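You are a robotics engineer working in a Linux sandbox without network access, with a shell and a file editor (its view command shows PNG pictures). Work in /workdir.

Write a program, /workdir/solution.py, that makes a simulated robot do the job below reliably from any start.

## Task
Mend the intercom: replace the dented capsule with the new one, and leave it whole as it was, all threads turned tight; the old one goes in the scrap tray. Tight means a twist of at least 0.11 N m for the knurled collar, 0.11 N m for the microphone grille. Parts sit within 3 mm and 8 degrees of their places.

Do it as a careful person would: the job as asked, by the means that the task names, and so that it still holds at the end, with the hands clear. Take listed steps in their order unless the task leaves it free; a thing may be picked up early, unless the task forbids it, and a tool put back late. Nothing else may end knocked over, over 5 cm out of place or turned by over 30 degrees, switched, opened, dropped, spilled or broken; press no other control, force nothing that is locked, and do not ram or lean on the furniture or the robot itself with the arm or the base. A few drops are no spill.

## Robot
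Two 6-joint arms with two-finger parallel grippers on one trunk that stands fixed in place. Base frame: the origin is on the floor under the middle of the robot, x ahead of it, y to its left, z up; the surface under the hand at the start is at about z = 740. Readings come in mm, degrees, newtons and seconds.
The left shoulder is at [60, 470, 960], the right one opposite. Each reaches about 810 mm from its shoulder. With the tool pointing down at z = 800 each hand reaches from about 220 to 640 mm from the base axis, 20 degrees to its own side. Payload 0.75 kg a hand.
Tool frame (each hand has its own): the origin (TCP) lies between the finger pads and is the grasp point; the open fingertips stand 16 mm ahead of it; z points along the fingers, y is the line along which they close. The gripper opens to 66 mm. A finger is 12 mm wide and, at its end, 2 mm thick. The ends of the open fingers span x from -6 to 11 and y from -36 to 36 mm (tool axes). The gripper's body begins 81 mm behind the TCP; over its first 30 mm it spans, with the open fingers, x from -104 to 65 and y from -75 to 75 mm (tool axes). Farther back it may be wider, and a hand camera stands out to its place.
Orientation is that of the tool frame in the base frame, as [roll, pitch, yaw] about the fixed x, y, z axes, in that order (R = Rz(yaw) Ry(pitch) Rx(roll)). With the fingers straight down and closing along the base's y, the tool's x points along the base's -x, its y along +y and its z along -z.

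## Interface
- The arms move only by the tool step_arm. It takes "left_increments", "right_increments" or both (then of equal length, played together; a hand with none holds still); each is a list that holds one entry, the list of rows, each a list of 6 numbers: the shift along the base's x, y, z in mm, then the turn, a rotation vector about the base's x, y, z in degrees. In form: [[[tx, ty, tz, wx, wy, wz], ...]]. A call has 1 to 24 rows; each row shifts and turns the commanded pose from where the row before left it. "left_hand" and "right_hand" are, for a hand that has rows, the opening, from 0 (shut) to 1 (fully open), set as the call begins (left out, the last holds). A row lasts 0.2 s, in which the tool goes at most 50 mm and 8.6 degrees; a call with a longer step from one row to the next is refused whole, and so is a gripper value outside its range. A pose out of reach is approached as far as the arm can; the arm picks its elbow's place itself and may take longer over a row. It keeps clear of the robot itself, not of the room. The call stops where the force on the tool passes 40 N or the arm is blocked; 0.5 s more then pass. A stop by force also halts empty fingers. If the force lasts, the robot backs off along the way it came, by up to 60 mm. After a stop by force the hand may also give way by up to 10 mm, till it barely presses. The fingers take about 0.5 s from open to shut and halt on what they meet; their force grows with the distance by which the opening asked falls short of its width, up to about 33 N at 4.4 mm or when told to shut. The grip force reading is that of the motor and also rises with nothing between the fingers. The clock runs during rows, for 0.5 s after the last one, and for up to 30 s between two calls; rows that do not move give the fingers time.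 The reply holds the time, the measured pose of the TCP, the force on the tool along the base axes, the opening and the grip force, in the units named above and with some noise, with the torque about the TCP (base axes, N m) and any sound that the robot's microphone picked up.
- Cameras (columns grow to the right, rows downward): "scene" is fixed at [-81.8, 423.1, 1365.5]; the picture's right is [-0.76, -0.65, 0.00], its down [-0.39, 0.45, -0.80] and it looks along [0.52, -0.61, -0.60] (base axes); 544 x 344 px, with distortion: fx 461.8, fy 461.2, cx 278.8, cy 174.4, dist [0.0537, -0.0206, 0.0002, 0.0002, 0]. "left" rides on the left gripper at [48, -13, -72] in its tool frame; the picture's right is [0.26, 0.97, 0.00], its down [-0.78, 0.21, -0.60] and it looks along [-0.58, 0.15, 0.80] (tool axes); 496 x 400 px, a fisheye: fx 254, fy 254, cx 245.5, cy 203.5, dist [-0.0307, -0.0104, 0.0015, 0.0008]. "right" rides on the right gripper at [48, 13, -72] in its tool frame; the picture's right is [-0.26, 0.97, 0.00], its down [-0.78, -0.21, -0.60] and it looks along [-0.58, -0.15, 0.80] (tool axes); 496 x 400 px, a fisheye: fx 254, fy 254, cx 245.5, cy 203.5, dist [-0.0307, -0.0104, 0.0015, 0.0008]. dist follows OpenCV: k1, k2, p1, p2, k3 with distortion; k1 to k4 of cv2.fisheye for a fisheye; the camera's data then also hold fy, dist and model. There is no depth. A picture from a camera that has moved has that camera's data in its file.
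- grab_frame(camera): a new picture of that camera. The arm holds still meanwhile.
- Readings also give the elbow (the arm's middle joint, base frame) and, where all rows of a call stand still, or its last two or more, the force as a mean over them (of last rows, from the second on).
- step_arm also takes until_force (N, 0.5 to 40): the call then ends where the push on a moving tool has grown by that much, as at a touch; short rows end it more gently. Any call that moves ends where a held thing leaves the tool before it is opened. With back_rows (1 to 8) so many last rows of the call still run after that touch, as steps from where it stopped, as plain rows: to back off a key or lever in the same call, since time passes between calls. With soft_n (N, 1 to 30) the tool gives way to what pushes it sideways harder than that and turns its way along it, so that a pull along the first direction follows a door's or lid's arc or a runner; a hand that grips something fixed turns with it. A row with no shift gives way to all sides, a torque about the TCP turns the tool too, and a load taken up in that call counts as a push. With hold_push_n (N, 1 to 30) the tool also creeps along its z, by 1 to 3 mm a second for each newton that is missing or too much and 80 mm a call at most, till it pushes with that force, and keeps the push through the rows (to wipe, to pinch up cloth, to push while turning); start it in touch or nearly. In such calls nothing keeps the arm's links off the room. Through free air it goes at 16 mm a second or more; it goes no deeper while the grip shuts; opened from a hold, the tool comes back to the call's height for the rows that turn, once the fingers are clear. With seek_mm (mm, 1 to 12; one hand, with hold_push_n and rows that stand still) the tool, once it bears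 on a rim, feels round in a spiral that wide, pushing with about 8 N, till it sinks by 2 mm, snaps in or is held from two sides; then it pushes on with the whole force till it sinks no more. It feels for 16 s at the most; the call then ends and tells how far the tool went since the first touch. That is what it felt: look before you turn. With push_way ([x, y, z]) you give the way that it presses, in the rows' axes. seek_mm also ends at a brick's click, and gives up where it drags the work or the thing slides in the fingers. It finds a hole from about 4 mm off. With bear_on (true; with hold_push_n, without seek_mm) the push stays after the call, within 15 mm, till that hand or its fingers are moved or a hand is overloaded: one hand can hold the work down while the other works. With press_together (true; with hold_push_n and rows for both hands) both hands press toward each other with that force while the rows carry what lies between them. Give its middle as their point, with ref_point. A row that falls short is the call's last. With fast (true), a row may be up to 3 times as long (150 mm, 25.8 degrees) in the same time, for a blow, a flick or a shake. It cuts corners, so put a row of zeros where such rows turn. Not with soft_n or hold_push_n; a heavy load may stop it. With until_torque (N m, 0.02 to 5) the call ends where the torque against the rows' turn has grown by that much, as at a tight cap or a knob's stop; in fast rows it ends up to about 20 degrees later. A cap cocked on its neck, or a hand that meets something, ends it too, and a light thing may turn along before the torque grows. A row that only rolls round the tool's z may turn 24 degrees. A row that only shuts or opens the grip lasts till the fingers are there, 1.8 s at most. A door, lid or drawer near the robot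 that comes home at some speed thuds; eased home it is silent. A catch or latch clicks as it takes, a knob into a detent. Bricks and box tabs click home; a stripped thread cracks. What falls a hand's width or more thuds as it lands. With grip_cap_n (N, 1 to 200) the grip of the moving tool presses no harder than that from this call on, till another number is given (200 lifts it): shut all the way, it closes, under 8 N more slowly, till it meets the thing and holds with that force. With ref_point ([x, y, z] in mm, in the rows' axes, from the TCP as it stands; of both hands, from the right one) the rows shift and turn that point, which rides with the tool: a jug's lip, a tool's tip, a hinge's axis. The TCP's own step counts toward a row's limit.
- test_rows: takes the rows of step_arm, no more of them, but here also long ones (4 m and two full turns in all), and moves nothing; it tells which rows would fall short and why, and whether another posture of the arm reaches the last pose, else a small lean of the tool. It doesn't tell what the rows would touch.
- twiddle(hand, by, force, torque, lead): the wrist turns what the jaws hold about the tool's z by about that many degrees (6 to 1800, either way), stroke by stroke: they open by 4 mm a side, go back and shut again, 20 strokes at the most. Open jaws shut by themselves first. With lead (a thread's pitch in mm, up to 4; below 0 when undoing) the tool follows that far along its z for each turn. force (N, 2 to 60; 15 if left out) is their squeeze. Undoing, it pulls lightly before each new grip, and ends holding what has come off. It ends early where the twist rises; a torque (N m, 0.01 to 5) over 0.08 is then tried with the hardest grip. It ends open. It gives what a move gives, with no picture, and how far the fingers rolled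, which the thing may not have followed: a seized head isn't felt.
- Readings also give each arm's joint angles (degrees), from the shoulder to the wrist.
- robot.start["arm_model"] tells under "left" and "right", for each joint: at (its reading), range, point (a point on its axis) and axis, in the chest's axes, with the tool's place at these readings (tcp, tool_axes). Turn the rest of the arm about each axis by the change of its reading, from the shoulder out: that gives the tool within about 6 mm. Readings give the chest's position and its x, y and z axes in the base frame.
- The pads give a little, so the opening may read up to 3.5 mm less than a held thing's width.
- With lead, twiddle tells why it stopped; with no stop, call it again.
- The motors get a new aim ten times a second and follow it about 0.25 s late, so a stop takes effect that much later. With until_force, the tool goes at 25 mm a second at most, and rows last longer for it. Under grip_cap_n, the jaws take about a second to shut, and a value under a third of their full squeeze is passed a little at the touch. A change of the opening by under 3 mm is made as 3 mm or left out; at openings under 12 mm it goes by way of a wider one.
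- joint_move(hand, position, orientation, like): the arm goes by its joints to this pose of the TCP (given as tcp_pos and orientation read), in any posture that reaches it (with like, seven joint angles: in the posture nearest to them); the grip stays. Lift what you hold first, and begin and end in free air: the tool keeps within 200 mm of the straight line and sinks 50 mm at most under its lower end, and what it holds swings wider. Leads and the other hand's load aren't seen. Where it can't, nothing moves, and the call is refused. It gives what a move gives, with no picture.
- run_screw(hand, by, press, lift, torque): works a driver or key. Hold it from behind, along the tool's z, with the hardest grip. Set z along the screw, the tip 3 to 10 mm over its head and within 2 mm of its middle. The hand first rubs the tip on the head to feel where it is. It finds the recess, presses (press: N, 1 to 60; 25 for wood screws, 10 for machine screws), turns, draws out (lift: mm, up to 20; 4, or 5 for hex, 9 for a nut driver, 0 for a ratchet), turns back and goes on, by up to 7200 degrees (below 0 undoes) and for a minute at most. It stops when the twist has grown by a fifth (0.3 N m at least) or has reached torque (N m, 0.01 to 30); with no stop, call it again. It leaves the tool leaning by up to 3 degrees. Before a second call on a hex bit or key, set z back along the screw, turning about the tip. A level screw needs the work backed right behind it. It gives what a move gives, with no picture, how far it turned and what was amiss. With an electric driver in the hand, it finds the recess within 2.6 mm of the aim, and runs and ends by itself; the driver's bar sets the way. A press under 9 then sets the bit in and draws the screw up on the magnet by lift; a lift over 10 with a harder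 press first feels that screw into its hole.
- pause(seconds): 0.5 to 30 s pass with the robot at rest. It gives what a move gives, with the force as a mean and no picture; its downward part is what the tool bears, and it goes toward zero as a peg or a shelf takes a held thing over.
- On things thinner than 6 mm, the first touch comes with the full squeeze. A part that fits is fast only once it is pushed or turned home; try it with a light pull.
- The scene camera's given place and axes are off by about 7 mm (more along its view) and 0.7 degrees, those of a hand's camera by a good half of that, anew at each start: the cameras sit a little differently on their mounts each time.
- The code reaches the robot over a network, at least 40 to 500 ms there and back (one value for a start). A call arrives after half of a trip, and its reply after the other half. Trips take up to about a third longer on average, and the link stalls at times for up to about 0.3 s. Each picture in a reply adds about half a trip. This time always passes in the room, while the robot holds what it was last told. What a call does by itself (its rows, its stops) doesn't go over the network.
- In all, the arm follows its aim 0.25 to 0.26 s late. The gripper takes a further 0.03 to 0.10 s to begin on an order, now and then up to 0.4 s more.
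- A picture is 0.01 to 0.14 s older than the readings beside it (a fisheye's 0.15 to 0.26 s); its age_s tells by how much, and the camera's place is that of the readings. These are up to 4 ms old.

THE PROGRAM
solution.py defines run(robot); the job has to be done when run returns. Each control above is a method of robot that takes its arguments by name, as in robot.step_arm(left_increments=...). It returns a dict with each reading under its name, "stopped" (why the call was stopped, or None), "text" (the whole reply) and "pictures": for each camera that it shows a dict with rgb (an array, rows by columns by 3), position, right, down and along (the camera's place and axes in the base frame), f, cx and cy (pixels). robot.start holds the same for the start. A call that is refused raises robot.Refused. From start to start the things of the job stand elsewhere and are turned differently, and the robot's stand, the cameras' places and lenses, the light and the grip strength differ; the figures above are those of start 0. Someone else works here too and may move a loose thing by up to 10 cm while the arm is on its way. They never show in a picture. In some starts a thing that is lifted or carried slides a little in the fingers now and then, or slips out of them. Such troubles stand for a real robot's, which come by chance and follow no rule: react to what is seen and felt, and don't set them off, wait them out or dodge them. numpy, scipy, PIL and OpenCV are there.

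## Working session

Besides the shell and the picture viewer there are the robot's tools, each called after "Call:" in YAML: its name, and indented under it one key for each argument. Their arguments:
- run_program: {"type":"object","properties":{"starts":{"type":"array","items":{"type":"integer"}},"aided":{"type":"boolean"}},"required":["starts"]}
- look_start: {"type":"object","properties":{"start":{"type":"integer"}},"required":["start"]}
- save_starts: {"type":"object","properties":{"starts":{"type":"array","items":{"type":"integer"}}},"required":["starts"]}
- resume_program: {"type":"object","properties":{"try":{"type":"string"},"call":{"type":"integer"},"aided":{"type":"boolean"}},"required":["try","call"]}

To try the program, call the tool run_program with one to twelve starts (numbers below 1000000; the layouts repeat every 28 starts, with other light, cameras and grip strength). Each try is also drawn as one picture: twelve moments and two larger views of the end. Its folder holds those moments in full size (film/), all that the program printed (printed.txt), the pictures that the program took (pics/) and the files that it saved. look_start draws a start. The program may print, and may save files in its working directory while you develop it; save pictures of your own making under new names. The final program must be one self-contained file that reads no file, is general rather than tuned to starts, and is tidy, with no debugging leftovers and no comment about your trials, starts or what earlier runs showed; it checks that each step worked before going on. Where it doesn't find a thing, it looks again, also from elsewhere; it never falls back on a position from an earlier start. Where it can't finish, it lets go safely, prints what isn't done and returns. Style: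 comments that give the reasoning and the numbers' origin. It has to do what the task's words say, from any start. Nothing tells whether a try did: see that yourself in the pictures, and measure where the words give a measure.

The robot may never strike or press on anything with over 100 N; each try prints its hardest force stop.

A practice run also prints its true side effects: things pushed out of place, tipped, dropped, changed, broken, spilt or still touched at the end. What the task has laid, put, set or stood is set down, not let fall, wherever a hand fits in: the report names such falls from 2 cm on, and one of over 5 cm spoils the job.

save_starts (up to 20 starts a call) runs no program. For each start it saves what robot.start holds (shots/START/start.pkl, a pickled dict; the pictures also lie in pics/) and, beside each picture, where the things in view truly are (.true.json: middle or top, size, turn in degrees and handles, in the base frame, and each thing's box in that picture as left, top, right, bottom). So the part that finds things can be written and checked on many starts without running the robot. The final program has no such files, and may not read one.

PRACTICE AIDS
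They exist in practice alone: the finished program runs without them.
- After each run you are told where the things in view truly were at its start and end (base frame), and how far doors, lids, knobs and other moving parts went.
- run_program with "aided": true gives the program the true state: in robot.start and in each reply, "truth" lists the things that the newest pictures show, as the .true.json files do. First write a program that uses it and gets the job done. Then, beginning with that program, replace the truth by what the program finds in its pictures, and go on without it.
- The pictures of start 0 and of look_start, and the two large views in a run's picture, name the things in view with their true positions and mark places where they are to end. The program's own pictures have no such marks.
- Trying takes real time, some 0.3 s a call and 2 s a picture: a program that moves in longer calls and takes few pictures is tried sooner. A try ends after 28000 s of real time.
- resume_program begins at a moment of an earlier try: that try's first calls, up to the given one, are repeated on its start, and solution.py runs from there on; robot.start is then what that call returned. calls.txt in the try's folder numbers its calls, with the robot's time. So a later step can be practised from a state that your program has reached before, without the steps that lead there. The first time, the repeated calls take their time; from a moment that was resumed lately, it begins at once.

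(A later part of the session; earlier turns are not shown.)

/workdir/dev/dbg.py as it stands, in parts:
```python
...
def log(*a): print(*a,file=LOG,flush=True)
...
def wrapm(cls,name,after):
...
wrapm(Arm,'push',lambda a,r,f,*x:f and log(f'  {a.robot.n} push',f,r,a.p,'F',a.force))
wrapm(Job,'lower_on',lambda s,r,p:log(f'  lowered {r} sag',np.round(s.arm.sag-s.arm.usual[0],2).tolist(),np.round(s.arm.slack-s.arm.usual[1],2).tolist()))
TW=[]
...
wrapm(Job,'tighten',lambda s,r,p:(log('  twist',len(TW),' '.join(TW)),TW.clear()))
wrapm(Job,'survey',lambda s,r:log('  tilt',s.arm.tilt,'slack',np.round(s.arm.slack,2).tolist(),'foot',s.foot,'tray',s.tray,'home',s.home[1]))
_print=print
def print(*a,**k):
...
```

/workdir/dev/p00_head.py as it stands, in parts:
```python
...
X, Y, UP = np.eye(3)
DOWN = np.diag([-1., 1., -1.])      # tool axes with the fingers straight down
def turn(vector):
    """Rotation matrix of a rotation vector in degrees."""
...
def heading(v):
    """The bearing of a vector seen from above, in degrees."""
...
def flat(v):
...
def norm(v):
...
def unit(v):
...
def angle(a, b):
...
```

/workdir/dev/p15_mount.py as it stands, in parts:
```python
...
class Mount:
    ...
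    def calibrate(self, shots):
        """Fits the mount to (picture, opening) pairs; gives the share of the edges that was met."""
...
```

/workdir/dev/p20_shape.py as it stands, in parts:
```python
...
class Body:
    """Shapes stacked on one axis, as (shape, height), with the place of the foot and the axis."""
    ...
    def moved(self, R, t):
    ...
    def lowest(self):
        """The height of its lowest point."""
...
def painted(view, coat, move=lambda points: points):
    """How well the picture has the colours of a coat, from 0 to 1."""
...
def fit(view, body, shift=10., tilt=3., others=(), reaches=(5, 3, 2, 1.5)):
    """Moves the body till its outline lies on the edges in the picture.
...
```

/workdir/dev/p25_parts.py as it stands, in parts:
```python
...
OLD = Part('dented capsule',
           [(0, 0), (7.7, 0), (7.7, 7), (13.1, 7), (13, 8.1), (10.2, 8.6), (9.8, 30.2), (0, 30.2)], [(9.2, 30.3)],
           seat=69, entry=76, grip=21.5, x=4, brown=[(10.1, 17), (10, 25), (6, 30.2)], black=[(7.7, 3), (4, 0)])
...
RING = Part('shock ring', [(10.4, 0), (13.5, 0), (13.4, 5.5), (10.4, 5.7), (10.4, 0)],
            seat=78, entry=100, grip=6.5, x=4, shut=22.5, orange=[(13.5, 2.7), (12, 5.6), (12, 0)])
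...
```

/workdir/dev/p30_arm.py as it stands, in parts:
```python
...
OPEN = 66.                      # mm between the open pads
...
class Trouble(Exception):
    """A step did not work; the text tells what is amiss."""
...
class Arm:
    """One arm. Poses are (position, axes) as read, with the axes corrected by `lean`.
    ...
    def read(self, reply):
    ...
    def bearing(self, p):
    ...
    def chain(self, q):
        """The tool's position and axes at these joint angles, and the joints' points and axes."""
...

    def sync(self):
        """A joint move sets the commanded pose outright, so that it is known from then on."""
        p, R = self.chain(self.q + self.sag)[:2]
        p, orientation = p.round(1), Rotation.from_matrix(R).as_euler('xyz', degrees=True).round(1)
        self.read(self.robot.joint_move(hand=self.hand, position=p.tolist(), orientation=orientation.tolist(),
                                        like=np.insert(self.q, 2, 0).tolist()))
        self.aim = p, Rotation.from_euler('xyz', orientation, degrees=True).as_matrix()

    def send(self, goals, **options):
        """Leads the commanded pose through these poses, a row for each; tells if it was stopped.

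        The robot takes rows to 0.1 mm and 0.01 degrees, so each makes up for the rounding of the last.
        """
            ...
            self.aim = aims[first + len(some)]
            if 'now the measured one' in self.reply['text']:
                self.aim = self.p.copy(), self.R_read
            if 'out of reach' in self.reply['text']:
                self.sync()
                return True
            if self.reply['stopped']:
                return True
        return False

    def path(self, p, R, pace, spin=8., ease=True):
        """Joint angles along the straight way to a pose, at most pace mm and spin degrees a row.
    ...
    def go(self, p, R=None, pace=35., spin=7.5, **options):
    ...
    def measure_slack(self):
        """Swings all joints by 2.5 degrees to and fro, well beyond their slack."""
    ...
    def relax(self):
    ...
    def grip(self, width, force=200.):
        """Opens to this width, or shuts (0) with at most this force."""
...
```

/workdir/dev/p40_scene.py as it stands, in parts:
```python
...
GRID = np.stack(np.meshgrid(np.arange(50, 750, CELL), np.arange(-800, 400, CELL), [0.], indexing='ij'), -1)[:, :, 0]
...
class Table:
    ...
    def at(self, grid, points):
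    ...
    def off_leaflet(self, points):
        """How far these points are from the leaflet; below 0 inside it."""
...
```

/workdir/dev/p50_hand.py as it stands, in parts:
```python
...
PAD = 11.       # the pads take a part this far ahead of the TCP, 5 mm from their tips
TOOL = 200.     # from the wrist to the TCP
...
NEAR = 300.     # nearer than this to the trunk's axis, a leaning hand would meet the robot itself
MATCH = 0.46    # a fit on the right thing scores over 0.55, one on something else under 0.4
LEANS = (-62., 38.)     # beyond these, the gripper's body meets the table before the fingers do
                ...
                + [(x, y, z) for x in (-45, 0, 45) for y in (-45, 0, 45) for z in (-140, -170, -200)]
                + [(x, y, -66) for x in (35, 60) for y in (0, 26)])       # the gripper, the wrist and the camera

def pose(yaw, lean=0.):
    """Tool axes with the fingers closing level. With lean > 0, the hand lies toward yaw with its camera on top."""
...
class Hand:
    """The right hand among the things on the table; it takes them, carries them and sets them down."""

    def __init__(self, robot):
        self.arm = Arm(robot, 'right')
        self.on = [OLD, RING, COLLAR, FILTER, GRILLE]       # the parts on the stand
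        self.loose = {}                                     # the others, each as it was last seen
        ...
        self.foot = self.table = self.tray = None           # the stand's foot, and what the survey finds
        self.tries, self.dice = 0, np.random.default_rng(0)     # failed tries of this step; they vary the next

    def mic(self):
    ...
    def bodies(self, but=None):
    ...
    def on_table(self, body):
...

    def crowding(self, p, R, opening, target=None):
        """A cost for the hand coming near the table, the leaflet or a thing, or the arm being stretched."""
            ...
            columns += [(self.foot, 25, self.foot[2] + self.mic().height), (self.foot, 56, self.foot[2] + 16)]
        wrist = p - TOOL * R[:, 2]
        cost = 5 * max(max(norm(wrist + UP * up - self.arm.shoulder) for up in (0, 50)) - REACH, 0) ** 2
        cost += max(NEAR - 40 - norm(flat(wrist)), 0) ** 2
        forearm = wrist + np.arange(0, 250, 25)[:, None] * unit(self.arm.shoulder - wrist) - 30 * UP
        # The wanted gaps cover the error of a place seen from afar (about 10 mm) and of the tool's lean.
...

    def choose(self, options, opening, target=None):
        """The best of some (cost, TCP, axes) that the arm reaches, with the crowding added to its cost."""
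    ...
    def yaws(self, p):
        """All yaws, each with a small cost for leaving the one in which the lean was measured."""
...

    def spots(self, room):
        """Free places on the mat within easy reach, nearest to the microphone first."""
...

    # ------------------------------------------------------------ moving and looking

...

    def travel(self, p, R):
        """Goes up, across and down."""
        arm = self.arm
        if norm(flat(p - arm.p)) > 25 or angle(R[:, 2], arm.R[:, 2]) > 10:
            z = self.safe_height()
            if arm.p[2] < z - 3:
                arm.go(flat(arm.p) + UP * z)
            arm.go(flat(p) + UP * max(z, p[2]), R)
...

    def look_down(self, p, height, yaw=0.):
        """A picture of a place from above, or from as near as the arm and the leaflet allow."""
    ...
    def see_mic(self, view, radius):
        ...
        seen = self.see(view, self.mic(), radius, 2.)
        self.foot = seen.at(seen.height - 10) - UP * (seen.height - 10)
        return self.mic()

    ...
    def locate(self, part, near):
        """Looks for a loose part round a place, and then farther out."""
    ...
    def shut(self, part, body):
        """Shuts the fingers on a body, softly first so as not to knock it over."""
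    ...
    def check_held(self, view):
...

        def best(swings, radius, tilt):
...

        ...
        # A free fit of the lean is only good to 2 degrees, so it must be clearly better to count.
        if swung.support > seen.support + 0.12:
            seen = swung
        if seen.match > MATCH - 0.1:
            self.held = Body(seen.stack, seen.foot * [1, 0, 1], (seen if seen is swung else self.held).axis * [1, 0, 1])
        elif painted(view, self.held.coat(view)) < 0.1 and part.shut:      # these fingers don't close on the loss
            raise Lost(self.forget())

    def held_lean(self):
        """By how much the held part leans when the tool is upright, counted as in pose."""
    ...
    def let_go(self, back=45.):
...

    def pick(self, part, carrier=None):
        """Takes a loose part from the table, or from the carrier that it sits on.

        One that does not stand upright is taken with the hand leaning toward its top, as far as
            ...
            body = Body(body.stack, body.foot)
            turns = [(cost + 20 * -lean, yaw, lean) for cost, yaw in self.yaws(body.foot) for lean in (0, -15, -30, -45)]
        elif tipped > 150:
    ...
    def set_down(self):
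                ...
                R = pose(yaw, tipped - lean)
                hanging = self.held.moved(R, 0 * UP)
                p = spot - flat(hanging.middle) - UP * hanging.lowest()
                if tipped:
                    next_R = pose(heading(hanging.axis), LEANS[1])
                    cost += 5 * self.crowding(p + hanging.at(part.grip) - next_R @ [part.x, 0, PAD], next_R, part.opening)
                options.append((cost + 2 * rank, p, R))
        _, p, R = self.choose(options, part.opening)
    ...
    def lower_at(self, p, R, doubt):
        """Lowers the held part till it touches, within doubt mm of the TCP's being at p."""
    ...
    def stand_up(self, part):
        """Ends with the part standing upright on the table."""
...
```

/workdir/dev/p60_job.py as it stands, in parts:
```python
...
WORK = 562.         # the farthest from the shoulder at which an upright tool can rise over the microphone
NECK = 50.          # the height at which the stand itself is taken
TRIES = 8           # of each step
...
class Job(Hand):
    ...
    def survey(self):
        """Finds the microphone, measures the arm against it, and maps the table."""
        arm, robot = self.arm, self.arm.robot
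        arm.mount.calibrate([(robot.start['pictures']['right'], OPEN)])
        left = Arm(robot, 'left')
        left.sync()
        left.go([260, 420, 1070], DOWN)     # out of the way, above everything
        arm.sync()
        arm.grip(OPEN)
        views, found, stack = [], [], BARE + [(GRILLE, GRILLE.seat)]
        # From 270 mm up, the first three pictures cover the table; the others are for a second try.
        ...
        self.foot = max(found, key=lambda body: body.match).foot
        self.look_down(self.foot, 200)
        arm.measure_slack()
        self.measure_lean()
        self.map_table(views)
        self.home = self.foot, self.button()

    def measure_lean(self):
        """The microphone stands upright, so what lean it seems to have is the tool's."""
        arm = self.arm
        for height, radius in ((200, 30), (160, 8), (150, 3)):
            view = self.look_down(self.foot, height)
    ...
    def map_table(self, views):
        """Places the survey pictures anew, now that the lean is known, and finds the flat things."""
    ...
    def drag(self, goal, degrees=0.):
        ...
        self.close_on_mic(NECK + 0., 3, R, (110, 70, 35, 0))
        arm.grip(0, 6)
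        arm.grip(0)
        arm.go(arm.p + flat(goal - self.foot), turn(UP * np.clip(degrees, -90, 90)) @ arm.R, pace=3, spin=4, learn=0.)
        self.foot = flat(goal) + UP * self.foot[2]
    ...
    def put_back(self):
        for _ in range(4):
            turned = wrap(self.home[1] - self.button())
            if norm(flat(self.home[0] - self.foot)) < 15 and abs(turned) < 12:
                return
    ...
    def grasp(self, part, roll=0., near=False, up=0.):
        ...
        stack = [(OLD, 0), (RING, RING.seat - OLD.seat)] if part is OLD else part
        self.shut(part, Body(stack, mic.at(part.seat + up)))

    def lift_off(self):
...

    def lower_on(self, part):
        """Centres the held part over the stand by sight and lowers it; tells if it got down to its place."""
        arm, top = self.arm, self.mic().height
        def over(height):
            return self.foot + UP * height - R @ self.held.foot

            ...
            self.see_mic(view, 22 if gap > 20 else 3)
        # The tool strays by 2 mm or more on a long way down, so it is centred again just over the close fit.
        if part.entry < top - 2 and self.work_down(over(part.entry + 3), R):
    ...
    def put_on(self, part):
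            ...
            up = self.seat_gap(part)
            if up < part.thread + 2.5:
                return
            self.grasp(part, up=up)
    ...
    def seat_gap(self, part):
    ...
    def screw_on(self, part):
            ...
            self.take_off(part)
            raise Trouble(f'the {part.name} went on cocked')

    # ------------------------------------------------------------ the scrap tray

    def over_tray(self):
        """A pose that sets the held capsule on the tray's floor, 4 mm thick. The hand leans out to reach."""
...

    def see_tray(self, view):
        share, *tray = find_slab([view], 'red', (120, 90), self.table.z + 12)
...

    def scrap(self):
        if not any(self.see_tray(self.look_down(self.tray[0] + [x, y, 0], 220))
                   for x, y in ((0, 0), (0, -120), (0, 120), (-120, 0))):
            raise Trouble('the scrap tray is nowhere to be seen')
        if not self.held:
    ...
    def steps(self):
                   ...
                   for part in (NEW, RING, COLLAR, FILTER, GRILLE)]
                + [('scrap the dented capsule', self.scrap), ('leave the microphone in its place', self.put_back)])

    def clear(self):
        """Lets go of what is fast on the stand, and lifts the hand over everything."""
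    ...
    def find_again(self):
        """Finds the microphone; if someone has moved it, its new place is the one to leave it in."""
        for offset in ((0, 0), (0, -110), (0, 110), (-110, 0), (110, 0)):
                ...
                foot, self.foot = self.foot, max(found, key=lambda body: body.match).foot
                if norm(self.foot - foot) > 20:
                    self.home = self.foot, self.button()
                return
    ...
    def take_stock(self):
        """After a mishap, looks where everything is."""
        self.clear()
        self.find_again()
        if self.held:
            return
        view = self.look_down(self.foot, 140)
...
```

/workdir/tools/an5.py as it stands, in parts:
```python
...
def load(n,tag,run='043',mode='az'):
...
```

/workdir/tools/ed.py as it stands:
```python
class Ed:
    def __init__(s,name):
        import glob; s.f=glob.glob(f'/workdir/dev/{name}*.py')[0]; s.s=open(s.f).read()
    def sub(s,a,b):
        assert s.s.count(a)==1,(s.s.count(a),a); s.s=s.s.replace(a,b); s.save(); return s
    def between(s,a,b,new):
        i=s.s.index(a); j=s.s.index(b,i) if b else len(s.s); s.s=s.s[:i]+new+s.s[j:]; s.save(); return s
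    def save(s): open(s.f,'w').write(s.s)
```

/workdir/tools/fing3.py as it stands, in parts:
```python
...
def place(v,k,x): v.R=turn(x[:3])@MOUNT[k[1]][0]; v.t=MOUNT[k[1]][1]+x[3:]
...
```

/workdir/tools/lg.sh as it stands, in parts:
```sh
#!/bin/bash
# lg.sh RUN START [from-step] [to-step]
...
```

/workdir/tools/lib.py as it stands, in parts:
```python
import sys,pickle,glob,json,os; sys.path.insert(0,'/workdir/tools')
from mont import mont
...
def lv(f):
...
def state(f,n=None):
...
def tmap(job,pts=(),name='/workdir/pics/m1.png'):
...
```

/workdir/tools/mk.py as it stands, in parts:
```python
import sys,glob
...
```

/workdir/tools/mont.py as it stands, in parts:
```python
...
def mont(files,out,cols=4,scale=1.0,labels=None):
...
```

```bash
cd /workdir; cp -r dev dev_old4; cd tools; cat > /tmp/e1.py <<'E'
import sys; sys.path.insert(0,'/workdir/tools')
from ed import Ed
a=Ed('p30')
a.between("    def sync(self):","    def send(self",'''    def sync(self):
        """A joint move sets the commanded pose outright, so that it is known from then on."""
        for _ in range(3):
            p, R = self.chain(self.q + self.sag)[:2]
            p, orientation = p.round(1), Rotation.from_matrix(R).as_euler('xyz', degrees=True).round(1)
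            self.read(self.robot.joint_move(hand=self.hand, position=p.tolist(), orientation=orientation.tolist(),
                                            like=np.insert(self.q, 2, 0).tolist()))
            self.aim, self.way = (p, Rotation.from_euler('xyz', orientation, degrees=True).as_matrix()), np.zeros(6)
            if not self.reply['stopped']:
                return

''')
a.sub('''            if 'now the measured one' in self.reply['text']:
                self.aim = self.p.copy(), self.R_read
            if 'out of reach' in self.reply['text']:
                self.sync()
                return True
            if self.reply['stopped']:
                return True
''','''            if self.reply['stopped'] or 'out of reach' in self.reply['text']:
                self.sync()
                return True
''')
h=Ed('p50')
h.sub("for y in (0, 26)])","for y in (-26, 0, 26)])")
h.sub('''    """The right hand among the things on the table; it takes them, carries them and sets them down."""''','''    """The working hand among the things on the table; it takes them, carries them and sets them down."""''')
h.sub("        self.arm = Arm(robot, 'right')\n","        self.arm, self.idle = Arm(robot, 'right'), Arm(robot, 'left')\n")
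h.sub('''        self.tries, self.dice''','''        self.touched = False                                # whether the hand may have moved the stand unseen
        self.tries, self.dice''')
h.sub("def crowding(self, p, R, opening, target=None):","def crowding(self, p, R, opening, target=None, arm=None):")
h.sub('''        wrist = p - TOOL * R[:, 2]
        cost = 5 * max(max(norm(wrist + UP * up - self.arm.shoulder)''','''        wrist, shoulder = p - TOOL * R[:, 2], (arm or self.arm).shoulder
        cost = 5 * max(max(norm(wrist + UP * up - shoulder)''')
h.sub("unit(self.arm.shoulder - wrist)","unit(shoulder - wrist)")
h.between("    def spots(self, room):","    # ------------------------------------------------------------ moving",'''    def spots(self, room, reach=530.):
        """Free places on the mat within this reach, nearest to the microphone first."""
        points = GRID[::3, ::3][self.table.room[::3, ::3] > room] + UP * self.table.z
        away = lambda p: np.linalg.norm(flat(points - p), axis=1)
        good = ((away(self.arm.shoulder) > 330) & (away(self.arm.shoulder) < reach) & (away(0 * UP) > NEAR)
                & (away(self.foot) > 75 + room) & (away(self.tray[0]) > 80 + room) & (self.table.off_leaflet(points) > 30 + room))
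        for body in self.bodies():
            good &= away(body.middle) > 45 + room
        return points[good][np.argsort(away(self.foot)[good])]

    def resting_at(self, spot, R):
        """The TCP at which the held part, with the tool turned so, rests on a spot."""
        hanging = self.held.moved(R, 0 * UP)
        return spot - flat(hanging.middle) - UP * hanging.lowest()

''')
h.sub('''        self.foot = seen.at(seen.height - 10) - UP * (seen.height - 10)
''','''        self.foot, self.touched = seen.at(seen.height - 10) - UP * (seen.height - 10), False
''')
h.sub('''        if swung.support > seen.support + 0.12:
            seen = swung
        if seen.match > MATCH - 0.1:
            self.held = Body(seen.stack, seen.foot * [1, 0, 1], (seen if seen is swung else self.held).axis * [1, 0, 1])
''','''        if swung.support > seen.support + 0.12 and angle(swung.axis, seen.axis) > 4:
            self.held, seen = swung if swung.match > MATCH - 0.1 else self.held, swung
        elif swung.support > seen.support + 0.12:
            seen = fit(view, Body(seen.stack, swung.middle - seen.axis * seen.height / 2, seen.axis), (4, 0.3, 4), 0.1, (), (2, 1.5))
        if seen.match > MATCH - 0.1:
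            self.held = Body(seen.stack, seen.foot * [1, 0, 1], self.held.axis * [1, 0, 1])
''')
h.sub("def pick(self, part, carrier=None):","def pick(self, part, carrier=None, wanted=0.):")
h.sub('''"""Takes a loose part from the table, or from the carrier that it sits on.
''','''"""Takes a loose part from the table, or from the carrier that it sits on, with the hand leaning as wanted.
''')
h.sub("turns = [(cost + 20 * -lean, yaw, lean) for cost, yaw in self.yaws(body.foot) for lean in (0, -15, -30, -45)]","turns = [(cost + 20 * abs(lean - wanted), yaw, lean)\n                     for cost, yaw in self.yaws(body.foot) for lean in (0, -15, -30, -45)]")
h.sub('''                hanging = self.held.moved(R, 0 * UP)
                p = spot - flat(hanging.middle) - UP * hanging.lowest()
                if tipped:
                    next_R = pose(heading(hanging.axis), LEANS[1])
                    cost += 5 * self.crowding(p + hanging.at(part.grip) - next_R @ [part.x, 0, PAD], next_R, part.opening)
''','''                p = self.resting_at(spot, R)
                if tipped:
                    laid = self.held.moved(R, p)
                    next_R = pose(heading(laid.axis), LEANS[1])
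                    cost += 5 * self.crowding(laid.at(part.grip) - next_R @ [part.x, 0, PAD], next_R, part.opening)
''')
j=Ed('p60')
j.sub("NECK = 50. ","FAR = 700.          # the farthest at which a hand that leans by 30 degrees sets a thing in the tray\nNECK = 50. ")
j.sub('''        arm, robot = self.arm, self.arm.robot
        arm.mount.calibrate([(robot.start['pictures']['right'], OPEN)])
        left = Arm(robot, 'left')
        left.sync()
        left.go([260, 420, 1070], DOWN)     # out of the way, above everything
        arm.sync()
        arm.grip(OPEN)
''','''        arm = self.arm
        self.idle.sync()
        self.idle.rest()
        arm.wake()
''')
j.sub('''        self.look_down(self.foot, 200)
        arm.measure_slack()
        self.measure_lean()
        self.map_table(views)''','''        self.measure_arm()
        self.map_table(views)''')
j.sub('''    def measure_lean(self):
        """The microphone stands upright, so what lean it seems to have is the tool's."""
        arm = self.arm
''','''    def measure_arm(self):
        """Measures slack and lean. The microphone stands upright, so what lean it seems to have is the tool's."""
        arm = self.arm
        self.look_down(self.foot, 200)
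        arm.measure_slack()
''')
j.sub("for height, radius in ((200, 30), (160, 8), (150, 3)):","for height, radius in ((200, 35), (160, 8), (150, 3)):")
j.sub('''        arm.grip(0, 6)
        arm.grip(0)
''','''        self.touched = True
        arm.grip(0, 6)
        arm.grip(0)
''')
j.sub('''        self.shut(part, Body(stack, mic.at(part.seat + up)))
''','''        self.touched = True
        self.shut(part, Body(stack, mic.at(part.seat + up)))
''')
j.sub('''    def lower_on(self, part):
        """Centres the held part over the stand by sight and lowers it; tells if it got down to its place."""''','''    def lower_on(self, part, aside):
        """Centres the held part over the stand by sight, but for `aside`, and lowers it; tells if it got to its place."""''')
j.sub("return self.foot + UP * height - R @ self.held.foot","return self.foot + aside + UP * height - R @ self.held.foot")
j.sub('''        # The tool strays by 2 mm''','''        self.touched = True
        # The tool strays by 2 mm''')
j.sub('''            for _ in range(4):
                if self.lower_on(part):
''','''            # Where sight is off by a little, it is so each time: later tries aim 1 mm to each side.
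            for aside in (0 * X, 0 * X, X, Y, -X, -Y):
                if self.lower_on(part, aside):
''')
j.sub('''            if up < part.thread + 2.5:
''','''            if part is RING or up < part.thread + 3:       # the collar takes the ring along to its seat
''')
j.sub('''            raise Trouble(f'the {part.name} went on cocked')
''','''            raise Trouble(f'the {part.name} went on cocked')
        self.seat_gap(part)
''')
j.between("    def over_tray(self):","    def see_tray",'''    def reaching(self, arm, spot, most):
        """Ways to set the held part on a spot, as (cost, TCP, axes), with the hand leaning out by so much at most."""
        turns = [(off, lean) for off in (-60, -30, -15, 0, 15, 30, 60) for lean in range(0, most + 1, 10)]
        return [(lean + abs(off) / 5, self.resting_at(spot, R), R)
                for off, lean in turns for R in [pose(arm.bearing(spot) + off, -lean)]]

    def over_tray(self):
        """A pose that sets the held capsule on the tray's floor, which is 4 mm thick."""
        middle, yaw = self.tray
        return self.choose([(cost + 1.5 * norm([x, y]), p, R) for x in (-20, 0, 20) for y in (-10, 0, 10)
                            for cost, p, R in self.reaching(self.arm, middle + turn(UP * yaw) @ [x, y, -8], 40)], OLD.opening)[1:]

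    def pass_on(self):
        """Sets the old capsule down where the other hand has room for it, and goes on with that one."""
        arm, options = self.arm, []
        if self.held or norm(flat(self.loose[OLD].middle - self.idle.shoulder)) > WORK:
            if not self.held:
                self.stand_up(OLD)
                self.pick(OLD, wanted=-15)      # then it is near enough upright with the hand leaning by 0 to 30 degrees
            spots = self.spots(30, FAR - 20)
            for spot in spots[np.argsort(np.linalg.norm(spots - self.idle.shoulder, axis=1))][:150:3]:
                taking = min(cost + self.crowding(p, R, OLD.opening, arm=self.idle) for cost, p, R in self.reaching(self.idle, spot, 30))
                options += [(cost + taking + 3 * angle(R @ self.held.axis, UP), p, R) for cost, p, R in self.reaching(arm, spot, 30)]
            self.lower_at(*self.choose(options, OLD.opening)[1:], 14)
            self.loose[OLD] = self.on_table(self.let_go())
        self.clear()
        arm.rest()
        self.arm, self.idle = self.idle, arm
        self.arm.wake()
        self.measure_arm()
        self.locate(OLD, self.loose[OLD].middle)

''')
j.sub('''    def scrap(self):
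''','''    def scrap(self):
        if norm(flat(self.tray[0] - self.arm.shoulder)) > max(FAR, norm(flat(self.tray[0] - self.idle.shoulder))):
            self.pass_on()
''')
j.sub("[('scrap the dented capsule', self.scrap), ('leave the microphone in its place', self.put_back)])","[('leave the microphone in its place', self.put_back), ('scrap the dented capsule', self.scrap)])")
j.sub('''        arm = self.arm
        arm.relax()
        if self.held and self.held.stack[0][0] in self.on:''','''        arm = self.arm
        arm.sag, arm.slack = arm.usual
        arm.relax()
        if self.held and self.held.stack[0][0] in self.on:''')
j.sub("                if norm(self.foot - foot) > 20:\n","                if norm(self.foot - foot) > 20 and not self.touched:\n")
j.sub('''"""Finds the microphone; if someone has moved it, its new place is the one to leave it in."""''','''"""Finds the microphone; if someone else has moved it, its new place is the one to leave it in."""''')
j.sub('''        self.clear()
        self.find_again()
''','''        self.clear()
        self.arm.sync()
        self.find_again()
''')
a.sub('''    def send(self''','''    def wake(self):
        self.mount.calibrate([(self.robot.start['pictures'][self.hand], OPEN)])
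        self.sync()
        self.grip(OPEN)

    def rest(self):
        """Goes from free air to a place in front of its shoulder, out of the other arm's way."""
        self.go(flat(self.p) + UP * max(self.p[2], self.shoulder[2]))
        self.go(self.shoulder * [1, 0.9, 1] + [200, 0, 110], DOWN)

    def send(self''')
d=Ed('dbg')
d.sub("lambda s,r,p:log(f'  lowered","lambda s,r,p,*a:log(f'  lowered")
d.sub("wrapm(Job,'survey',","wrapm(Job,'measure_arm',lambda s,r:log('  arm',s.arm.hand,s.arm.tilt,np.round(s.arm.slack,2).tolist(),s.foot))\nwrapm(Job,'survey',")
E
python3 /tmp/e1.py; cat > t12.py <<'E'
from lib import *
import time
ims=[]
for f in ['061_start13','061_start15','061_start22','061_start26']+[os.path.basename(x) for x in glob.glob('/workdir/runs/*_start23')][-1:]:
    n=int(f.split('start')[1])
    job=state(sorted(glob.glob(f'/workdir/runs/{f}/step3_*.pkl'))[0]); job.idle=Arm(job.arm.robot,'left'); job.loose={}
    R=pose(0,-15); job.held=Body(OLD,0*UP).moved(np.eye(3),-(OLD.grip*UP-R@[4,0,PAD])).moved(R.T,0*UP)
    t=time.time(); self=job; options=[]; spots=self.spots(30,FAR-20)
    sp=spots[np.argsort(np.linalg.norm(spots - self.idle.shoulder, axis=1))][:150:3]
    for spot in sp:
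        taking = min(cost + self.crowding(p, R, OLD.opening, arm=self.idle) for cost, p, R in self.reaching(self.idle, spot, 30))
        options += [(cost + taking + 3 * angle(R @ self.held.axis, UP)+self.crowding(p,R,OLD.opening), taking,spot, np.degrees(np.arcsin(R[2,0]))) for cost, p, R in self.reaching(self.arm, spot, 30)]
    options.sort(key=lambda o:o[0]); print(f,len(spots),f'{time.time()-t:.1f}s',[(round(o[0]),round(o[1]),o[2][:2].tolist(),round(o[3])) for o in options[:12:4]],job.held_lean())
    im=tmap(job,sp); ims.append(im[60:,:520])
mont(ims,'/workdir/pics/m1.png',3)
E
python3 t12.py
```

```text
061_start13 591 0.7s [(25, 0, [290.0, 85.0], -10), (28, 0, [290.0, 85.0], -10), (28, 0, [305.0, 70.0], -10)] 15.000000000000002
061_start15 475 0.7s [(27, 0, [290.0, 100.0], -10), (35, 0, [275.0, 145.0], -20), (35, 0, [320.0, 100.0], -20)] 15.000000000000002
061_start22 649 0.7s [(35, 0, [275.0, 145.0], -20), (51, 23, [425.0, -65.0], -10), (54, 23, [425.0, -65.0], -10)] 15.000000000000002
061_start26 426 0.7s [(58, 33, [260.0, -170.0], -10), (61, 33, [260.0, -170.0], -10), (64, 36, [275.0, -155.0], -10)] 15.000000000000002Traceback (most recent call last):
  File "/workdir/tools/t12.py", line 6, in <module>
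    job=state(sorted(glob.glob(f'/workdir/runs/{f}/step3_*.pkl'))[0]); job.idle=Arm(job.arm.robot,'left'); job.loose={}
              ~~~~~~~~~~~~~~~~~~~~~~~~~~~~~~~~~~~~~~~~~~~~~~~~~~~^^^
IndexError: list index out of range
```

```bash
cd /workdir; cat > /tmp/e2.py <<'E'
import sys; sys.path.insert(0,'/workdir/tools')
from ed import Ed
h=Ed('p50')
h.between("        seen, swung = best([0], 2, 0.1)","        elif painted(view, self.held",'''        seen, swung, axis = best([0], 2, 0.1), best([-24, -12, 0, 12, 24], 9, 5), self.held.axis
        self.note = seen, swung, self.held
        # A free fit of the lean is only good to 2 degrees, so it must be clearly better, and clearly different.
        if swung.support > seen.support + 0.12:
            if angle(swung.axis, axis) > 4:
                seen, axis = swung, swung.axis
            else:
                seen = fit(view, Body(seen.stack, swung.middle - axis * seen.height / 2, axis), (4, 0.3, 4), 0.1, (), (2, 1.5))
        if seen.match > MATCH - 0.1:
            self.held = Body(seen.stack, seen.foot * [1, 0, 1], axis * [1, 0, 1])
''')
E
python3 /tmp/e2.py; python3 tools/mk.py dbg go
```

```text
(no output)
```

Call:
run_program:
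  starts: [12,13,15,17,22,23,26,16]
  aided: true

```text
start 12: the program ran to its end; ended at 1318 s after 968 calls; force stops 0; side effects: none; picture: runs/064_start12/film.png
truly, at the start (base frame, mm): intercom microphone middle [340.0, -56.0, 778.0], turned -65.0 degrees; new capsule middle [334.0, -243.0, 752.0], turned -36.0 degrees; microphone grille middle [340.0, -56.0, 831.0], turned -65.0 degrees; scrap tray top [559.0, 3.0, 744.0], turned -162.0 degrees; capsule board middle [269.0, -284.0, 748.0], turned -128.0 degrees; scrap tray middle [559.0, 3.0, 751.0], turned -162.0 degrees; intercom leaflet middle [624.0, -246.0, 873.0], turned -139.0 degrees
truly, at the end (base frame, mm): intercom microphone middle [338.0, -58.0, 778.0], turned -58.0 degrees; new capsule middle [338.0, -58.0, 825.0], turned 57.0 degrees; microphone grille middle [338.0, -58.0, 831.0], turned 9.0 degrees; dented capsule middle [536.0, -4.0, 756.0], turned -55.0 degrees; scrap tray top [558.0, 3.0, 744.0], turned -162.0 degrees; scrap tray middle [558.0, 3.0, 751.0], turned -162.0 degrees; intercom leaflet middle [650.0, -322.0, 873.0], turned -120.0 degrees; t-shirt middle [851.0, 76.0, 751.0], its own corners (two of the hem, then the upper outer ends) [[994.0, -3.0, 749.0], [929.0, -68.0, 750.0], [819.0, -34.0, 750.0], [961.0, 108.0, 750.0]], the middle of its top edge [980.0, -53.0, 742.0], 29% lying open; capsule board middle [269.0, -284.0, 748.0], turned -128.0 degrees
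968 done 968 1316

start 13: the program ran to its end; ended at 1759 s after 1144 calls; force stops 0; side effects: none; picture: runs/064_start13/film.png
truly, at the start (base frame, mm): intercom microphone middle [337.0, -92.0, 778.0], turned -102.0 degrees; new capsule middle [520.0, -207.0, 752.0], turned -60.0 degrees; microphone grille middle [337.0, -92.0, 831.0], turned -102.0 degrees; scrap tray top [468.0, 167.0, 744.0], turned -62.0 degrees; capsule board middle [444.0, -246.0, 748.0], turned -89.0 degrees; scrap tray middle [468.0, 167.0, 751.0], turned -62.0 degrees; intercom leaflet middle [677.0, -54.0, 873.0], turned -96.0 degrees
truly, at the end (base frame, mm): intercom microphone middle [335.0, -99.0, 778.0], turned -103.0 degrees; microphone grille middle [335.0, -99.0, 831.0], turned -23.0 degrees; dented capsule middle [461.0, 175.0, 759.0], turned 156.0 degrees; scrap tray top [468.0, 167.0, 744.0], turned -62.0 degrees; scrap tray middle [468.0, 167.0, 751.0], turned -62.0 degrees; t-shirt middle [598.0, 405.0, 751.0], its own corners (two of the hem, then the upper outer ends) [[755.0, 450.0, 749.0], [755.0, 358.0, 750.0], [653.0, 305.0, 750.0], [653.0, 506.0, 750.0]], the middle of its top edge [781.0, 405.0, 742.0], 29% lying open; intercom leaflet middle [677.0, -54.0, 873.0], turned -96.0 degrees; capsule board middle [444.0, -246.0, 748.0], turned -89.0 degrees
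501 Trying again, since the knurled collar is not where it was.
1144 done 1144 1757

start 15: the program ran to its end; ended at 2013 s after 1268 calls; force stops 4, the hardest at 42 N; side effects: none; picture: runs/064_start15/film.png
truly, at the start (base frame, mm): intercom microphone middle [345.0, -91.0, 778.0], turned -41.0 degrees; new capsule middle [384.0, -234.0, 752.0], turned -111.0 degrees; microphone grille middle [345.0, -91.0, 831.0], turned -41.0 degrees; scrap tray top [448.0, 155.0, 744.0], turned -119.0 degrees; scrap tray middle [448.0, 155.0, 751.0], turned -119.0 degrees; capsule board middle [458.0, -250.0, 748.0], turned -83.0 degrees; intercom leaflet middle [662.0, -98.0, 873.0], turned -95.0 degrees
truly, at the end (base frame, mm): intercom microphone middle [344.0, -92.0, 778.0], turned -39.0 degrees; microphone grille middle [344.0, -92.0, 831.0], turned 27.0 degrees; dented capsule middle [449.0, 154.0, 759.0], turned 0.0 degrees; scrap tray top [448.0, 155.0, 744.0], turned -119.0 degrees; scrap tray middle [448.0, 155.0, 751.0], turned -119.0 degrees; t-shirt middle [598.0, 405.0, 751.0], its own corners (two of the hem, then the upper outer ends) [[755.0, 451.0, 749.0], [755.0, 359.0, 750.0], [653.0, 305.0, 750.0], [653.0, 506.0, 750.0]], the middle of its top edge [781.0, 405.0, 742.0], 29% lying open; intercom leaflet middle [662.0, -98.0, 873.0], turned -95.0 degrees; capsule board middle [458.0, -250.0, 748.0], turned -83.0 degrees
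65 Trying again, since the arm was stopped on its way.
117 Trying again, since the arm does not get to its place.
149 Trying again, since the arm does not get to its place.
203 Trying again, since the arm does not get to its place.
235 Trying again, since the arm does not get to its place.
276 Trying again, since the arm does not get to its place.
1268 done 1268 2012

start 17: the program ran to its end; ended at 1218 s after 926 calls; force stops 0; side effects: none; picture: runs/064_start17/film.png
truly, at the start (base frame, mm): intercom microphone middle [433.0, -110.0, 778.0], turned -147.0 degrees; new capsule middle [504.0, -258.0, 755.0], turned -46.0 degrees; microphone grille middle [433.0, -110.0, 831.0], turned -147.0 degrees; scrap tray top [437.0, 67.0, 744.0], turned -99.0 degrees; scrap tray middle [437.0, 67.0, 751.0], turned -99.0 degrees; capsule board middle [464.0, -304.0, 748.0], turned -104.0 degrees; intercom leaflet middle [672.0, -69.0, 873.0], turned -100.0 degrees
truly, at the end (base frame, mm): intercom microphone middle [429.0, -111.0, 778.0], turned -143.0 degrees; new capsule middle [429.0, -111.0, 825.0], turned -178.0 degrees; microphone grille middle [429.0, -111.0, 831.0], turned -88.0 degrees; dented capsule middle [418.0, 56.0, 756.0], turned -24.0 degrees; scrap tray top [437.0, 67.0, 744.0], turned -99.0 degrees; scrap tray middle [437.0, 67.0, 751.0], turned -99.0 degrees; intercom leaflet middle [672.0, -69.0, 873.0], turned -100.0 degrees; capsule board middle [464.0, -304.0, 748.0], turned -104.0 degrees; t-shirt middle [598.0, 355.0, 751.0], its own corners (two of the hem, then the upper outer ends) [[755.0, 400.0, 749.0], [755.0, 308.0, 750.0], [653.0, 255.0, 750.0], [653.0, 456.0, 750.0]], the middle of its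 top edge [781.0, 355.0, 742.0], 29% lying open
926 done 926 1217

start 22: the program ran to its end; ended at 1330 s after 794 calls; force stops 0; side effects: none; picture: runs/064_start22/film.png
truly, at the start (base frame, mm): intercom microphone middle [282.0, -38.0, 778.0], turned -122.0 degrees; new capsule middle [357.0, -207.0, 755.0], turned 177.0 degrees; microphone grille middle [282.0, -38.0, 831.0], turned -122.0 degrees; scrap tray top [401.0, 181.0, 744.0], turned -111.0 degrees; scrap tray middle [401.0, 181.0, 751.0], turned -111.0 degrees; capsule board middle [430.0, -262.0, 748.0], turned -90.0 degrees; intercom leaflet middle [622.0, -18.0, 873.0], turned -84.0 degrees
truly, at the end (base frame, mm): intercom microphone middle [282.0, -39.0, 778.0], turned -122.0 degrees; pop filter middle [282.0, -39.0, 838.0], turned -122.0 degrees; new capsule middle [282.0, -39.0, 825.0], turned -160.0 degrees; knurled collar middle [282.0, -39.0, 818.0], turned -83.0 degrees; microphone grille middle [362.0, -164.0, 768.0], turned -64.0 degrees; dented capsule middle [487.0, -349.0, 755.0], turned -169.0 degrees; scrap tray top [401.0, 181.0, 744.0], turned -111.0 degrees; capsule board middle [430.0, -262.0, 748.0], turned -90.0 degrees; intercom leaflet middle [622.0, -18.0, 873.0], turned -84.0 degrees; scrap tray middle [401.0, 181.0, 751.0], turned -111.0 degrees; t-shirt middle [548.0, 405.0, 751.0], its own corners (two of the hem, then the upper outer ends) [[705.0, 450.0, 749.0], [705.0, 358.0, 750.0], [603.0, 305.0, 750.0], [603.0, 506.0, 750.0]], the middle of its top edge [731.0, 405.0, 742.0], 29% lying open
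644 Trying again, since the grille is not where it was.
680 Trying again, since the grille is not where it was.
708 Trying again, since the grille is not where it was.
727 Trying again, since there is no room for the hand.
745 Trying again, since there is no room for the hand.
761 Trying again, since there is no room for the hand.
777 Trying again, since there is no room for the hand.
793 FAILED 11 put on the grille Trouble('there is no room for the hand')

start 23: the program ran to its end; ended at 1492 s after 999 calls; force stops 0; side effects: none; picture: runs/064_start23/film.png
truly, at the start (base frame, mm): intercom microphone middle [460.0, -42.0, 778.0], turned -112.0 degrees; new capsule middle [435.0, -236.0, 763.0], turned -37.0 degrees; microphone grille middle [460.0, -42.0, 831.0], turned -112.0 degrees; scrap tray top [472.0, 158.0, 744.0], turned -107.0 degrees; scrap tray middle [472.0, 158.0, 751.0], turned -107.0 degrees; capsule board middle [419.0, -265.0, 748.0], turned -78.0 degrees; intercom leaflet middle [663.0, -25.0, 873.0], turned -92.0 degrees
truly, at the end (base frame, mm): intercom microphone middle [454.0, -49.0, 778.0], turned -113.0 degrees; microphone grille middle [454.0, -49.0, 831.0], turned -22.0 degrees; dented capsule middle [459.0, 161.0, 759.0], turned 91.0 degrees; scrap tray top [472.0, 158.0, 744.0], turned -107.0 degrees; scrap tray middle [472.0, 158.0, 751.0], turned -107.0 degrees; intercom leaflet middle [668.0, -23.0, 873.0], turned -91.0 degrees; t-shirt middle [598.0, 405.0, 751.0], its own corners (two of the hem, then the upper outer ends) [[755.0, 450.0, 749.0], [755.0, 358.0, 750.0], [653.0, 305.0, 750.0], [653.0, 506.0, 750.0]], the middle of its top edge [781.0, 405.0, 742.0], 29% lying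 open; capsule board middle [419.0, -265.0, 748.0], turned -78.0 degrees
999 done 999 1491

start 26: the program ran to its end; ended at 2063 s after 1321 calls; force stops 0; side effects: none; picture: runs/064_start26/film.png
truly, at the start (base frame, mm): intercom microphone middle [347.0, 4.0, 778.0], turned -168.0 degrees; new capsule middle [392.0, -171.0, 763.0], turned 8.0 degrees; microphone grille middle [347.0, 4.0, 831.0], turned -168.0 degrees; scrap tray top [375.0, 229.0, 744.0], turned -105.0 degrees; capsule board middle [425.0, -202.0, 748.0], turned -88.0 degrees; scrap tray middle [375.0, 229.0, 751.0], turned -105.0 degrees; intercom leaflet middle [611.0, -88.0, 873.0], turned -96.0 degrees
truly, at the end (base frame, mm): intercom microphone middle [346.0, -2.0, 778.0], turned -164.0 degrees; microphone grille middle [346.0, -2.0, 831.0], turned -104.0 degrees; dented capsule middle [373.0, 232.0, 759.0], turned -162.0 degrees; scrap tray top [375.0, 229.0, 744.0], turned -105.0 degrees; scrap tray middle [375.0, 229.0, 751.0], turned -105.0 degrees; t-shirt middle [548.0, 455.0, 751.0], its own corners (two of the hem, then the upper outer ends) [[705.0, 500.0, 749.0], [705.0, 408.0, 750.0], [603.0, 355.0, 750.0], [603.0, 556.0, 750.0]], the middle of its top edge [731.0, 455.0, 742.0], 29% lying open; intercom leaflet middle [611.0, -88.0, 873.0], turned -96.0 degrees; capsule board middle [425.0, -202.0, 748.0], turned -88.0 degrees
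632 Trying again, since the knurled collar went on cocked.
660 Trying again, since the knurled collar is not where it was.
1321 done 1321 2062

start 16: the program ran to its end; ended at 1240 s after 782 calls; force stops 0; side effects: none; picture: runs/064_start16/film.png
truly, at the start (base frame, mm): intercom microphone middle [319.0, -102.0, 778.0], turned -77.0 degrees; new capsule middle [493.0, -324.0, 763.0], turned 73.0 degrees; microphone grille middle [319.0, -102.0, 831.0], turned -77.0 degrees; scrap tray top [459.0, 61.0, 744.0], turned -94.0 degrees; scrap tray middle [459.0, 61.0, 751.0], turned -94.0 degrees; capsule board middle [455.0, -299.0, 748.0], turned -77.0 degrees; intercom leaflet middle [677.0, -128.0, 873.0], turned -100.0 degrees
truly, at the end (base frame, mm): intercom microphone middle [321.0, -102.0, 778.0], turned -77.0 degrees; new capsule middle [321.0, -102.0, 825.0], turned 130.0 degrees; microphone grille middle [321.0, -102.0, 831.0], turned -1.0 degrees; dented capsule middle [468.0, 30.0, 756.0], turned -5.0 degrees; scrap tray top [459.0, 61.0, 744.0], turned -94.0 degrees; scrap tray middle [459.0, 61.0, 751.0], turned -94.0 degrees; intercom leaflet middle [677.0, -128.0, 873.0], turned -100.0 degrees; capsule board middle [455.0, -299.0, 748.0], turned -77.0 degrees; t-shirt middle [598.0, 355.0, 751.0], its own corners (two of the hem, then the upper outer ends) [[755.0, 401.0, 749.0], [755.0, 309.0, 750.0], [653.0, 255.0, 750.0], [653.0, 456.0, 750.0]], the middle of its top edge [781.0, 355.0, 742.0], 29% lying open
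782 done 782 1238
```

```bash
cd /workdir; python3 tools/sm.py 064 | cut -c1-260 | grep -v 'held thing left the tool; the commanded pose is now the measured one$' | head -60
```

```text
12 tray 23,-0 z756; lift 13 4 8 5; short 3 ~-1|0|2 1|-4|3 -1; sit n-0/.66 s-0/.67 k1/.68 k1/.68 p0/.87 g0/.83 g0/.84; tw 56:42* 53:68*; snap 14
13 tray -10,-2 z759; lift 13 6 12 12; short -1|22 ~17 0|2 13 ~5 -0|-1|17 ~8 2 1; sit n-0/.68 s2/.7 k-0/.09 k0/.78 k1/.75 p0/.85 g0/.84 g0/.84; tw 57:47* 56:72*; snap 14
      !! 501 Trying again, since the knurled collar is not where it was.
15 tray 0,1 z759; lift 14 9 13 14; short 5 ~0|21 ~15 0|3 14 ~9 -0|9 ~1|2 -0; sit n-0/.72 s4/.67 k0/.74 k-2/.73 p-0/.93 g0/.84 g0/.87; tw 53:23* 54:26*; snap 18
      >> 64 step_arm stopped in row 4 (right hand): the force on the tool passed its limit at 42 N (the readings are from after the stop
      !! 65 Trying again, since the arm was stopped on its way.
      >> 116 step_arm stopped in row 3 (right hand): the force on the tool passed its limit at 40 N (the readings are from after the sto
      !! 117 Trying again, since the arm does not get to its place.
      !! 149 Trying again, since the arm does not get to its place.
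      >> 202 step_arm stopped in row 4 (right hand): the force on the tool passed its limit at 40 N (the readings are from after the sto
      !! 203 Trying again, since the arm does not get to its place.
      !! 235 Trying again, since the arm does not get to its place.
      >> 275 step_arm stopped in row 4 (right hand): the force on the tool passed its limit at 40 N (the readings are from after the sto
      !! 276 Trying again, since the arm does not get to its place.
16 tray 30,11 z756; lift 12 12 12 13; short -0|-0|1 0|-1|2 -0; sit n1/.66 s-0/.75 k-0/.76 k2/.67 p0/.87 g0/.83 g0/.8; tw 55:34* 55:25*; snap 26
17 tray 14,-17 z756; lift 10 6 9 10; short 6 ~4 0|0|9 ~-0 0|-2|1 -0; sit n0/.66 s3/.71 k3/.7 k2/.74 p1/.87 g0/.87 g0/.88; tw 54:34* 57:26*; snap 22
22 lift 12 6 10 5; short -1|-0|3 0|0; sit n-0/.67 s0/.71 k4/.71 k1/.71 p1/.86 g7/.19 g6/.21 g2/.23 g5/.21 g-0/.21 g8/.21 g4/.21; tw 60:35*; snap 22
      !! 644 Trying again, since the grille is not where it was.
      !! 680 Trying again, since the grille is not where it was.
      !! 708 Trying again, since the grille is not where it was.
      !! 727 Trying again, since there is no room for the hand.
      !! 745 Trying again, since there is no room for the hand.
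      !! 761 Trying again, since there is no room for the hand.
      !! 777 Trying again, since there is no room for the hand.
      !! 793 FAILED 11 put on the grille Trouble('there is no room for the hand')
23 tray 1,-13 z759; lift 12 13 8 8; short -0|21 ~13 0|1 0|0|2 -0; sit n-1/.74 s1/.7 k1/.67 k-0/.65 p-0/.95 g0/.84 g0/.84; tw 56:50* 52:56*; snap 18
26 tray -2,-3 z759; lift 15 15 10 13 11; short 0|0|3 12 ~5 5 ~-0 1 5 ~-1|-1|35 ~21 2 -1; sit n0/.69 s4/.66 k1/.73 k0/.08 k-0/.09 k0/.76 k1/.68 p0/.86 g0/.86 g0/.86; tw 27:34* 56:24* 54:30*; snap 14
      !! 632 Trying again, since the knurled collar went on cocked.
      !! 660 Trying again, since the knurled collar is not where it was.
```

```bash
cd /workdir/tools; cat > mv.py <<'E'
"""When did each thing move, going by the truth beside the program's pictures?"""
import sys,glob,pickle,numpy as np,os
d=f'/workdir/runs/{sys.argv[1]}_start{sys.argv[2]}'; last={}
for n in sorted(int(os.path.basename(f)[:-5]) for f in glob.glob(d+'/*.view')):
    v=pickle.load(open(f'{d}/{n}.view','rb'))
    for t in v['truth'] or []:
        if 'centre' in t and any(k in t['name'] for k in sys.argv[3].split(',')):
            c=np.array(t['centre']); k=t['name']
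            if k not in last or np.linalg.norm(c-last[k][1])>float(sys.argv[4] if len(sys.argv)>4 else 3): print(last[k][0] if k in last else '',n,k,c,t.get('yaw'),t.get('tilt'),'tcp',v['tool'][1].round())
            last[k]=n,c
E
python3 mv.py 064 12 leaf; python3 mv.py 064 23 leaf
```

```text
 7 intercom leaflet [ 624. -246.  873.] -139.0 0 tcp [ 369. -403. 1003.]
331 337 intercom leaflet [ 650. -322.  873.] -120.0 0 tcp [ 507. -625.  799.]
 9 intercom leaflet [663. -25. 873.] -92.0 0 tcp [ 369. -171. 1006.]
355 358 intercom leaflet [668. -23. 873.] -91.0 0 tcp [ 535. -259.  767.]
```

```bash
cd /workdir; W=200 tools/lg.sh 064 12 5 6 | tail -32; cd tools; cat > t12.py <<'E'
from lib import *
ims=[]
for f,k in (('064_start12',7),('064_start23',8)):
    job=state(sorted(glob.glob(f'/workdir/runs/{f}/step{k}_*.pkl'))[0]); print({p.name:b.middle for p,b in job.loose.items()},job.table.foot,job.table.back)
    ims.append(tmap(job,[b.middle for b in job.bodies()]))
v=lv('/workdir/runs/064_start12/337'); ims.append(cv2.resize(v.rgb[...,::-1].astype('uint8'),(520,420)))
mont(ims,'/workdir/pics/m1.png',2)
E
python3 t12.py
```

```text
 256 let go knurle [341.9 -64.3 810.4] [0.1 -0.1]
 260 see mic [340.7 -65.3 742.] d [-0.2 -0.7 -0.1] tilt [-0.4 0.1] 0.76 0.76
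 269 see mic [341.0 -65.1 741.9] d [0.2 0.3 -0.] tilt [-0.4 0.1] 0.78 0.77
 271 shut knurle [0.6 -0.0 20.8] w 34.5 p [341.2 -64.9 830.8] q [0.3 66.2 161.7]
 274 let go knurle [341.2 -65.1 811.] [-0.3 -0.6]
 278 see mic [340.7 -65.7 742.1] d [-0.3 -1.2 0.2] tilt [-0.0 0.1] 0.73 0.74
 280 see mic [340.7 -65.9 742.2] d [-0.0 -0.2 0.1] tilt [-0.0 0.] 0.73 0.75
 282 shut knurle [0.2 0.0 20.7] w 34.8 p [341.2 -66.0 831.] q [0.7 66.4 162.1]
 287 lift [7.6 -0.3] 0.85
 289 held knurle [1.0 -0.0 19.1] 0.5 w 34.8 <[0.9 -0.1 -1.6] 0 0.82 0.72> <[0.7 -0.1 -1.5] -1 0.89 0.75> [knurled 337 -58 862 y-178 t1]
 289 see mic [340.1 -65.4 741.9] d [-0.1 0.3 -0.3] tilt [0.0 0.3] 0.85 0.80
 twist -7*
 choose 6 [380.8 -605.3 761.2] yaw -23 lean -0
 296 held knurle [1.0 -0.0 19.1] 0.5 w 34.8 <[-0.0 -0.2 0.] 0 0.74 0.53> <[-0.3 -0.2 0.2] -1 0.83 0.57> [knurled 382 -607 776 y-57 t1]
 304 feel True 769.1->759.9 of 753.2 -0.8/2 -1.1/3 -0.2/2 -0.4/3 -0.4/2 -0.2/2 0.9/7 lat [0.6 -0.6]
 307 let go knurle [380.9 -605.7 740.8] [-0.0 0.]
== 6 take off the dented capsule call 307 t 485 [interco 338 -58 778 y-58 t0]
 312 see mic [340.5 -64.4 741.7] d [0.0 0.7 -0.3] tilt [0.2 0.1] 0.84 0.78
 315 see mic [341.6 -64.1 741.7] d [0.9 0.4 0.] tilt [0.1 -0.1] 0.80 0.75
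 320 see mic [341.1 -64.4 741.8] d [-0.6 -0.2 0.1] tilt [0.1 -0.1] 0.80 0.73
 322 shut dented+shock [4.0 0.0 32.2] w 18.4 p [343.7 -60.3 842.9] q [1.1 68.4 1.3]
 323 push 4 False [343.3 -60.5 842.9] F [-1.9 -2.8 -8.5]
 >> 324 step_arm heard: pop
 329 lift [5.3 -0.1] 0.92
 331 held dented+shock [5.1 -0.0 32.4] -0.3 w 18.4 <[1.1 -0.2 0.2] -0 0.59 0.59> <[2.1 -0.1 0.8] 4 0.68 0.61> [dented 336 -59 838 y-58 t2]
 331 see mic [340.6 -64.5 741.9] d [-0.2 -0.2 0.1] tilt [0.3 0.1] 0.92 0.84
 choose 10 [503.5 -624.0 774.5] yaw -49 lean 0
 337 held dented+shock [5.2 -0.0 31.9] -0.3 w 18.4 <[0.1 -0.2 -0.5] -0 0.75 0.77> <[-0.2 0.0 -1.7] -3 0.78 0.80> [dented 503 -623 782 y-162 t1]
 347 feel True 782.7->772.5 of 766.0 -1.0/1 -0.0/2 -0.0/2 -0.4/2 -0.4/2 -0.4/2 0.7/3 1.1/4 2.3/7 lat [-0.3 -0.4]
 350 let go dented+shock [499.6 -620.4 740.6] [-0.1 0.3]
== end 968 1316.2 [interco 338 -58 778 y-58 t0] [new cap 338 -58 825 y57 t0] [microph 338 -58 831 y9 t0] [dented 536 -4 756 y-55 t98] [scrap t 558 3 751 y-162 t0] [interco 650 -322 873 y-120 t0] [t-sh
!! 968 done 968 1316
{'new capsule': array([ 392.2 , -507.78,  751.57]), 'grille': array([ 426.88, -152.74,  771.07]), 'pop filter': array([ 275.3 , -187.11,  753.  ]), 'knurled collar': array([ 380.94, -605.69,  751.87]), 'dented capsule': array([ 499.69, -620.4 ,  757.29])} [ 494.2  -236.39  742.15] [ 0.66 -0.75  0.  ]
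{'grille': array([ 318.92, -125.78,  771.14]), 'pop filter': array([306.8 ,  -3.1 , 753.34]), 'knurled collar': array([ 321.91, -214.9 ,  752.26]), 'dented capsule': array([ 531.45, -260.19,  757.62])} [517.38 -21.74 742.5 ] [0.96 0.29 0.  ]
```

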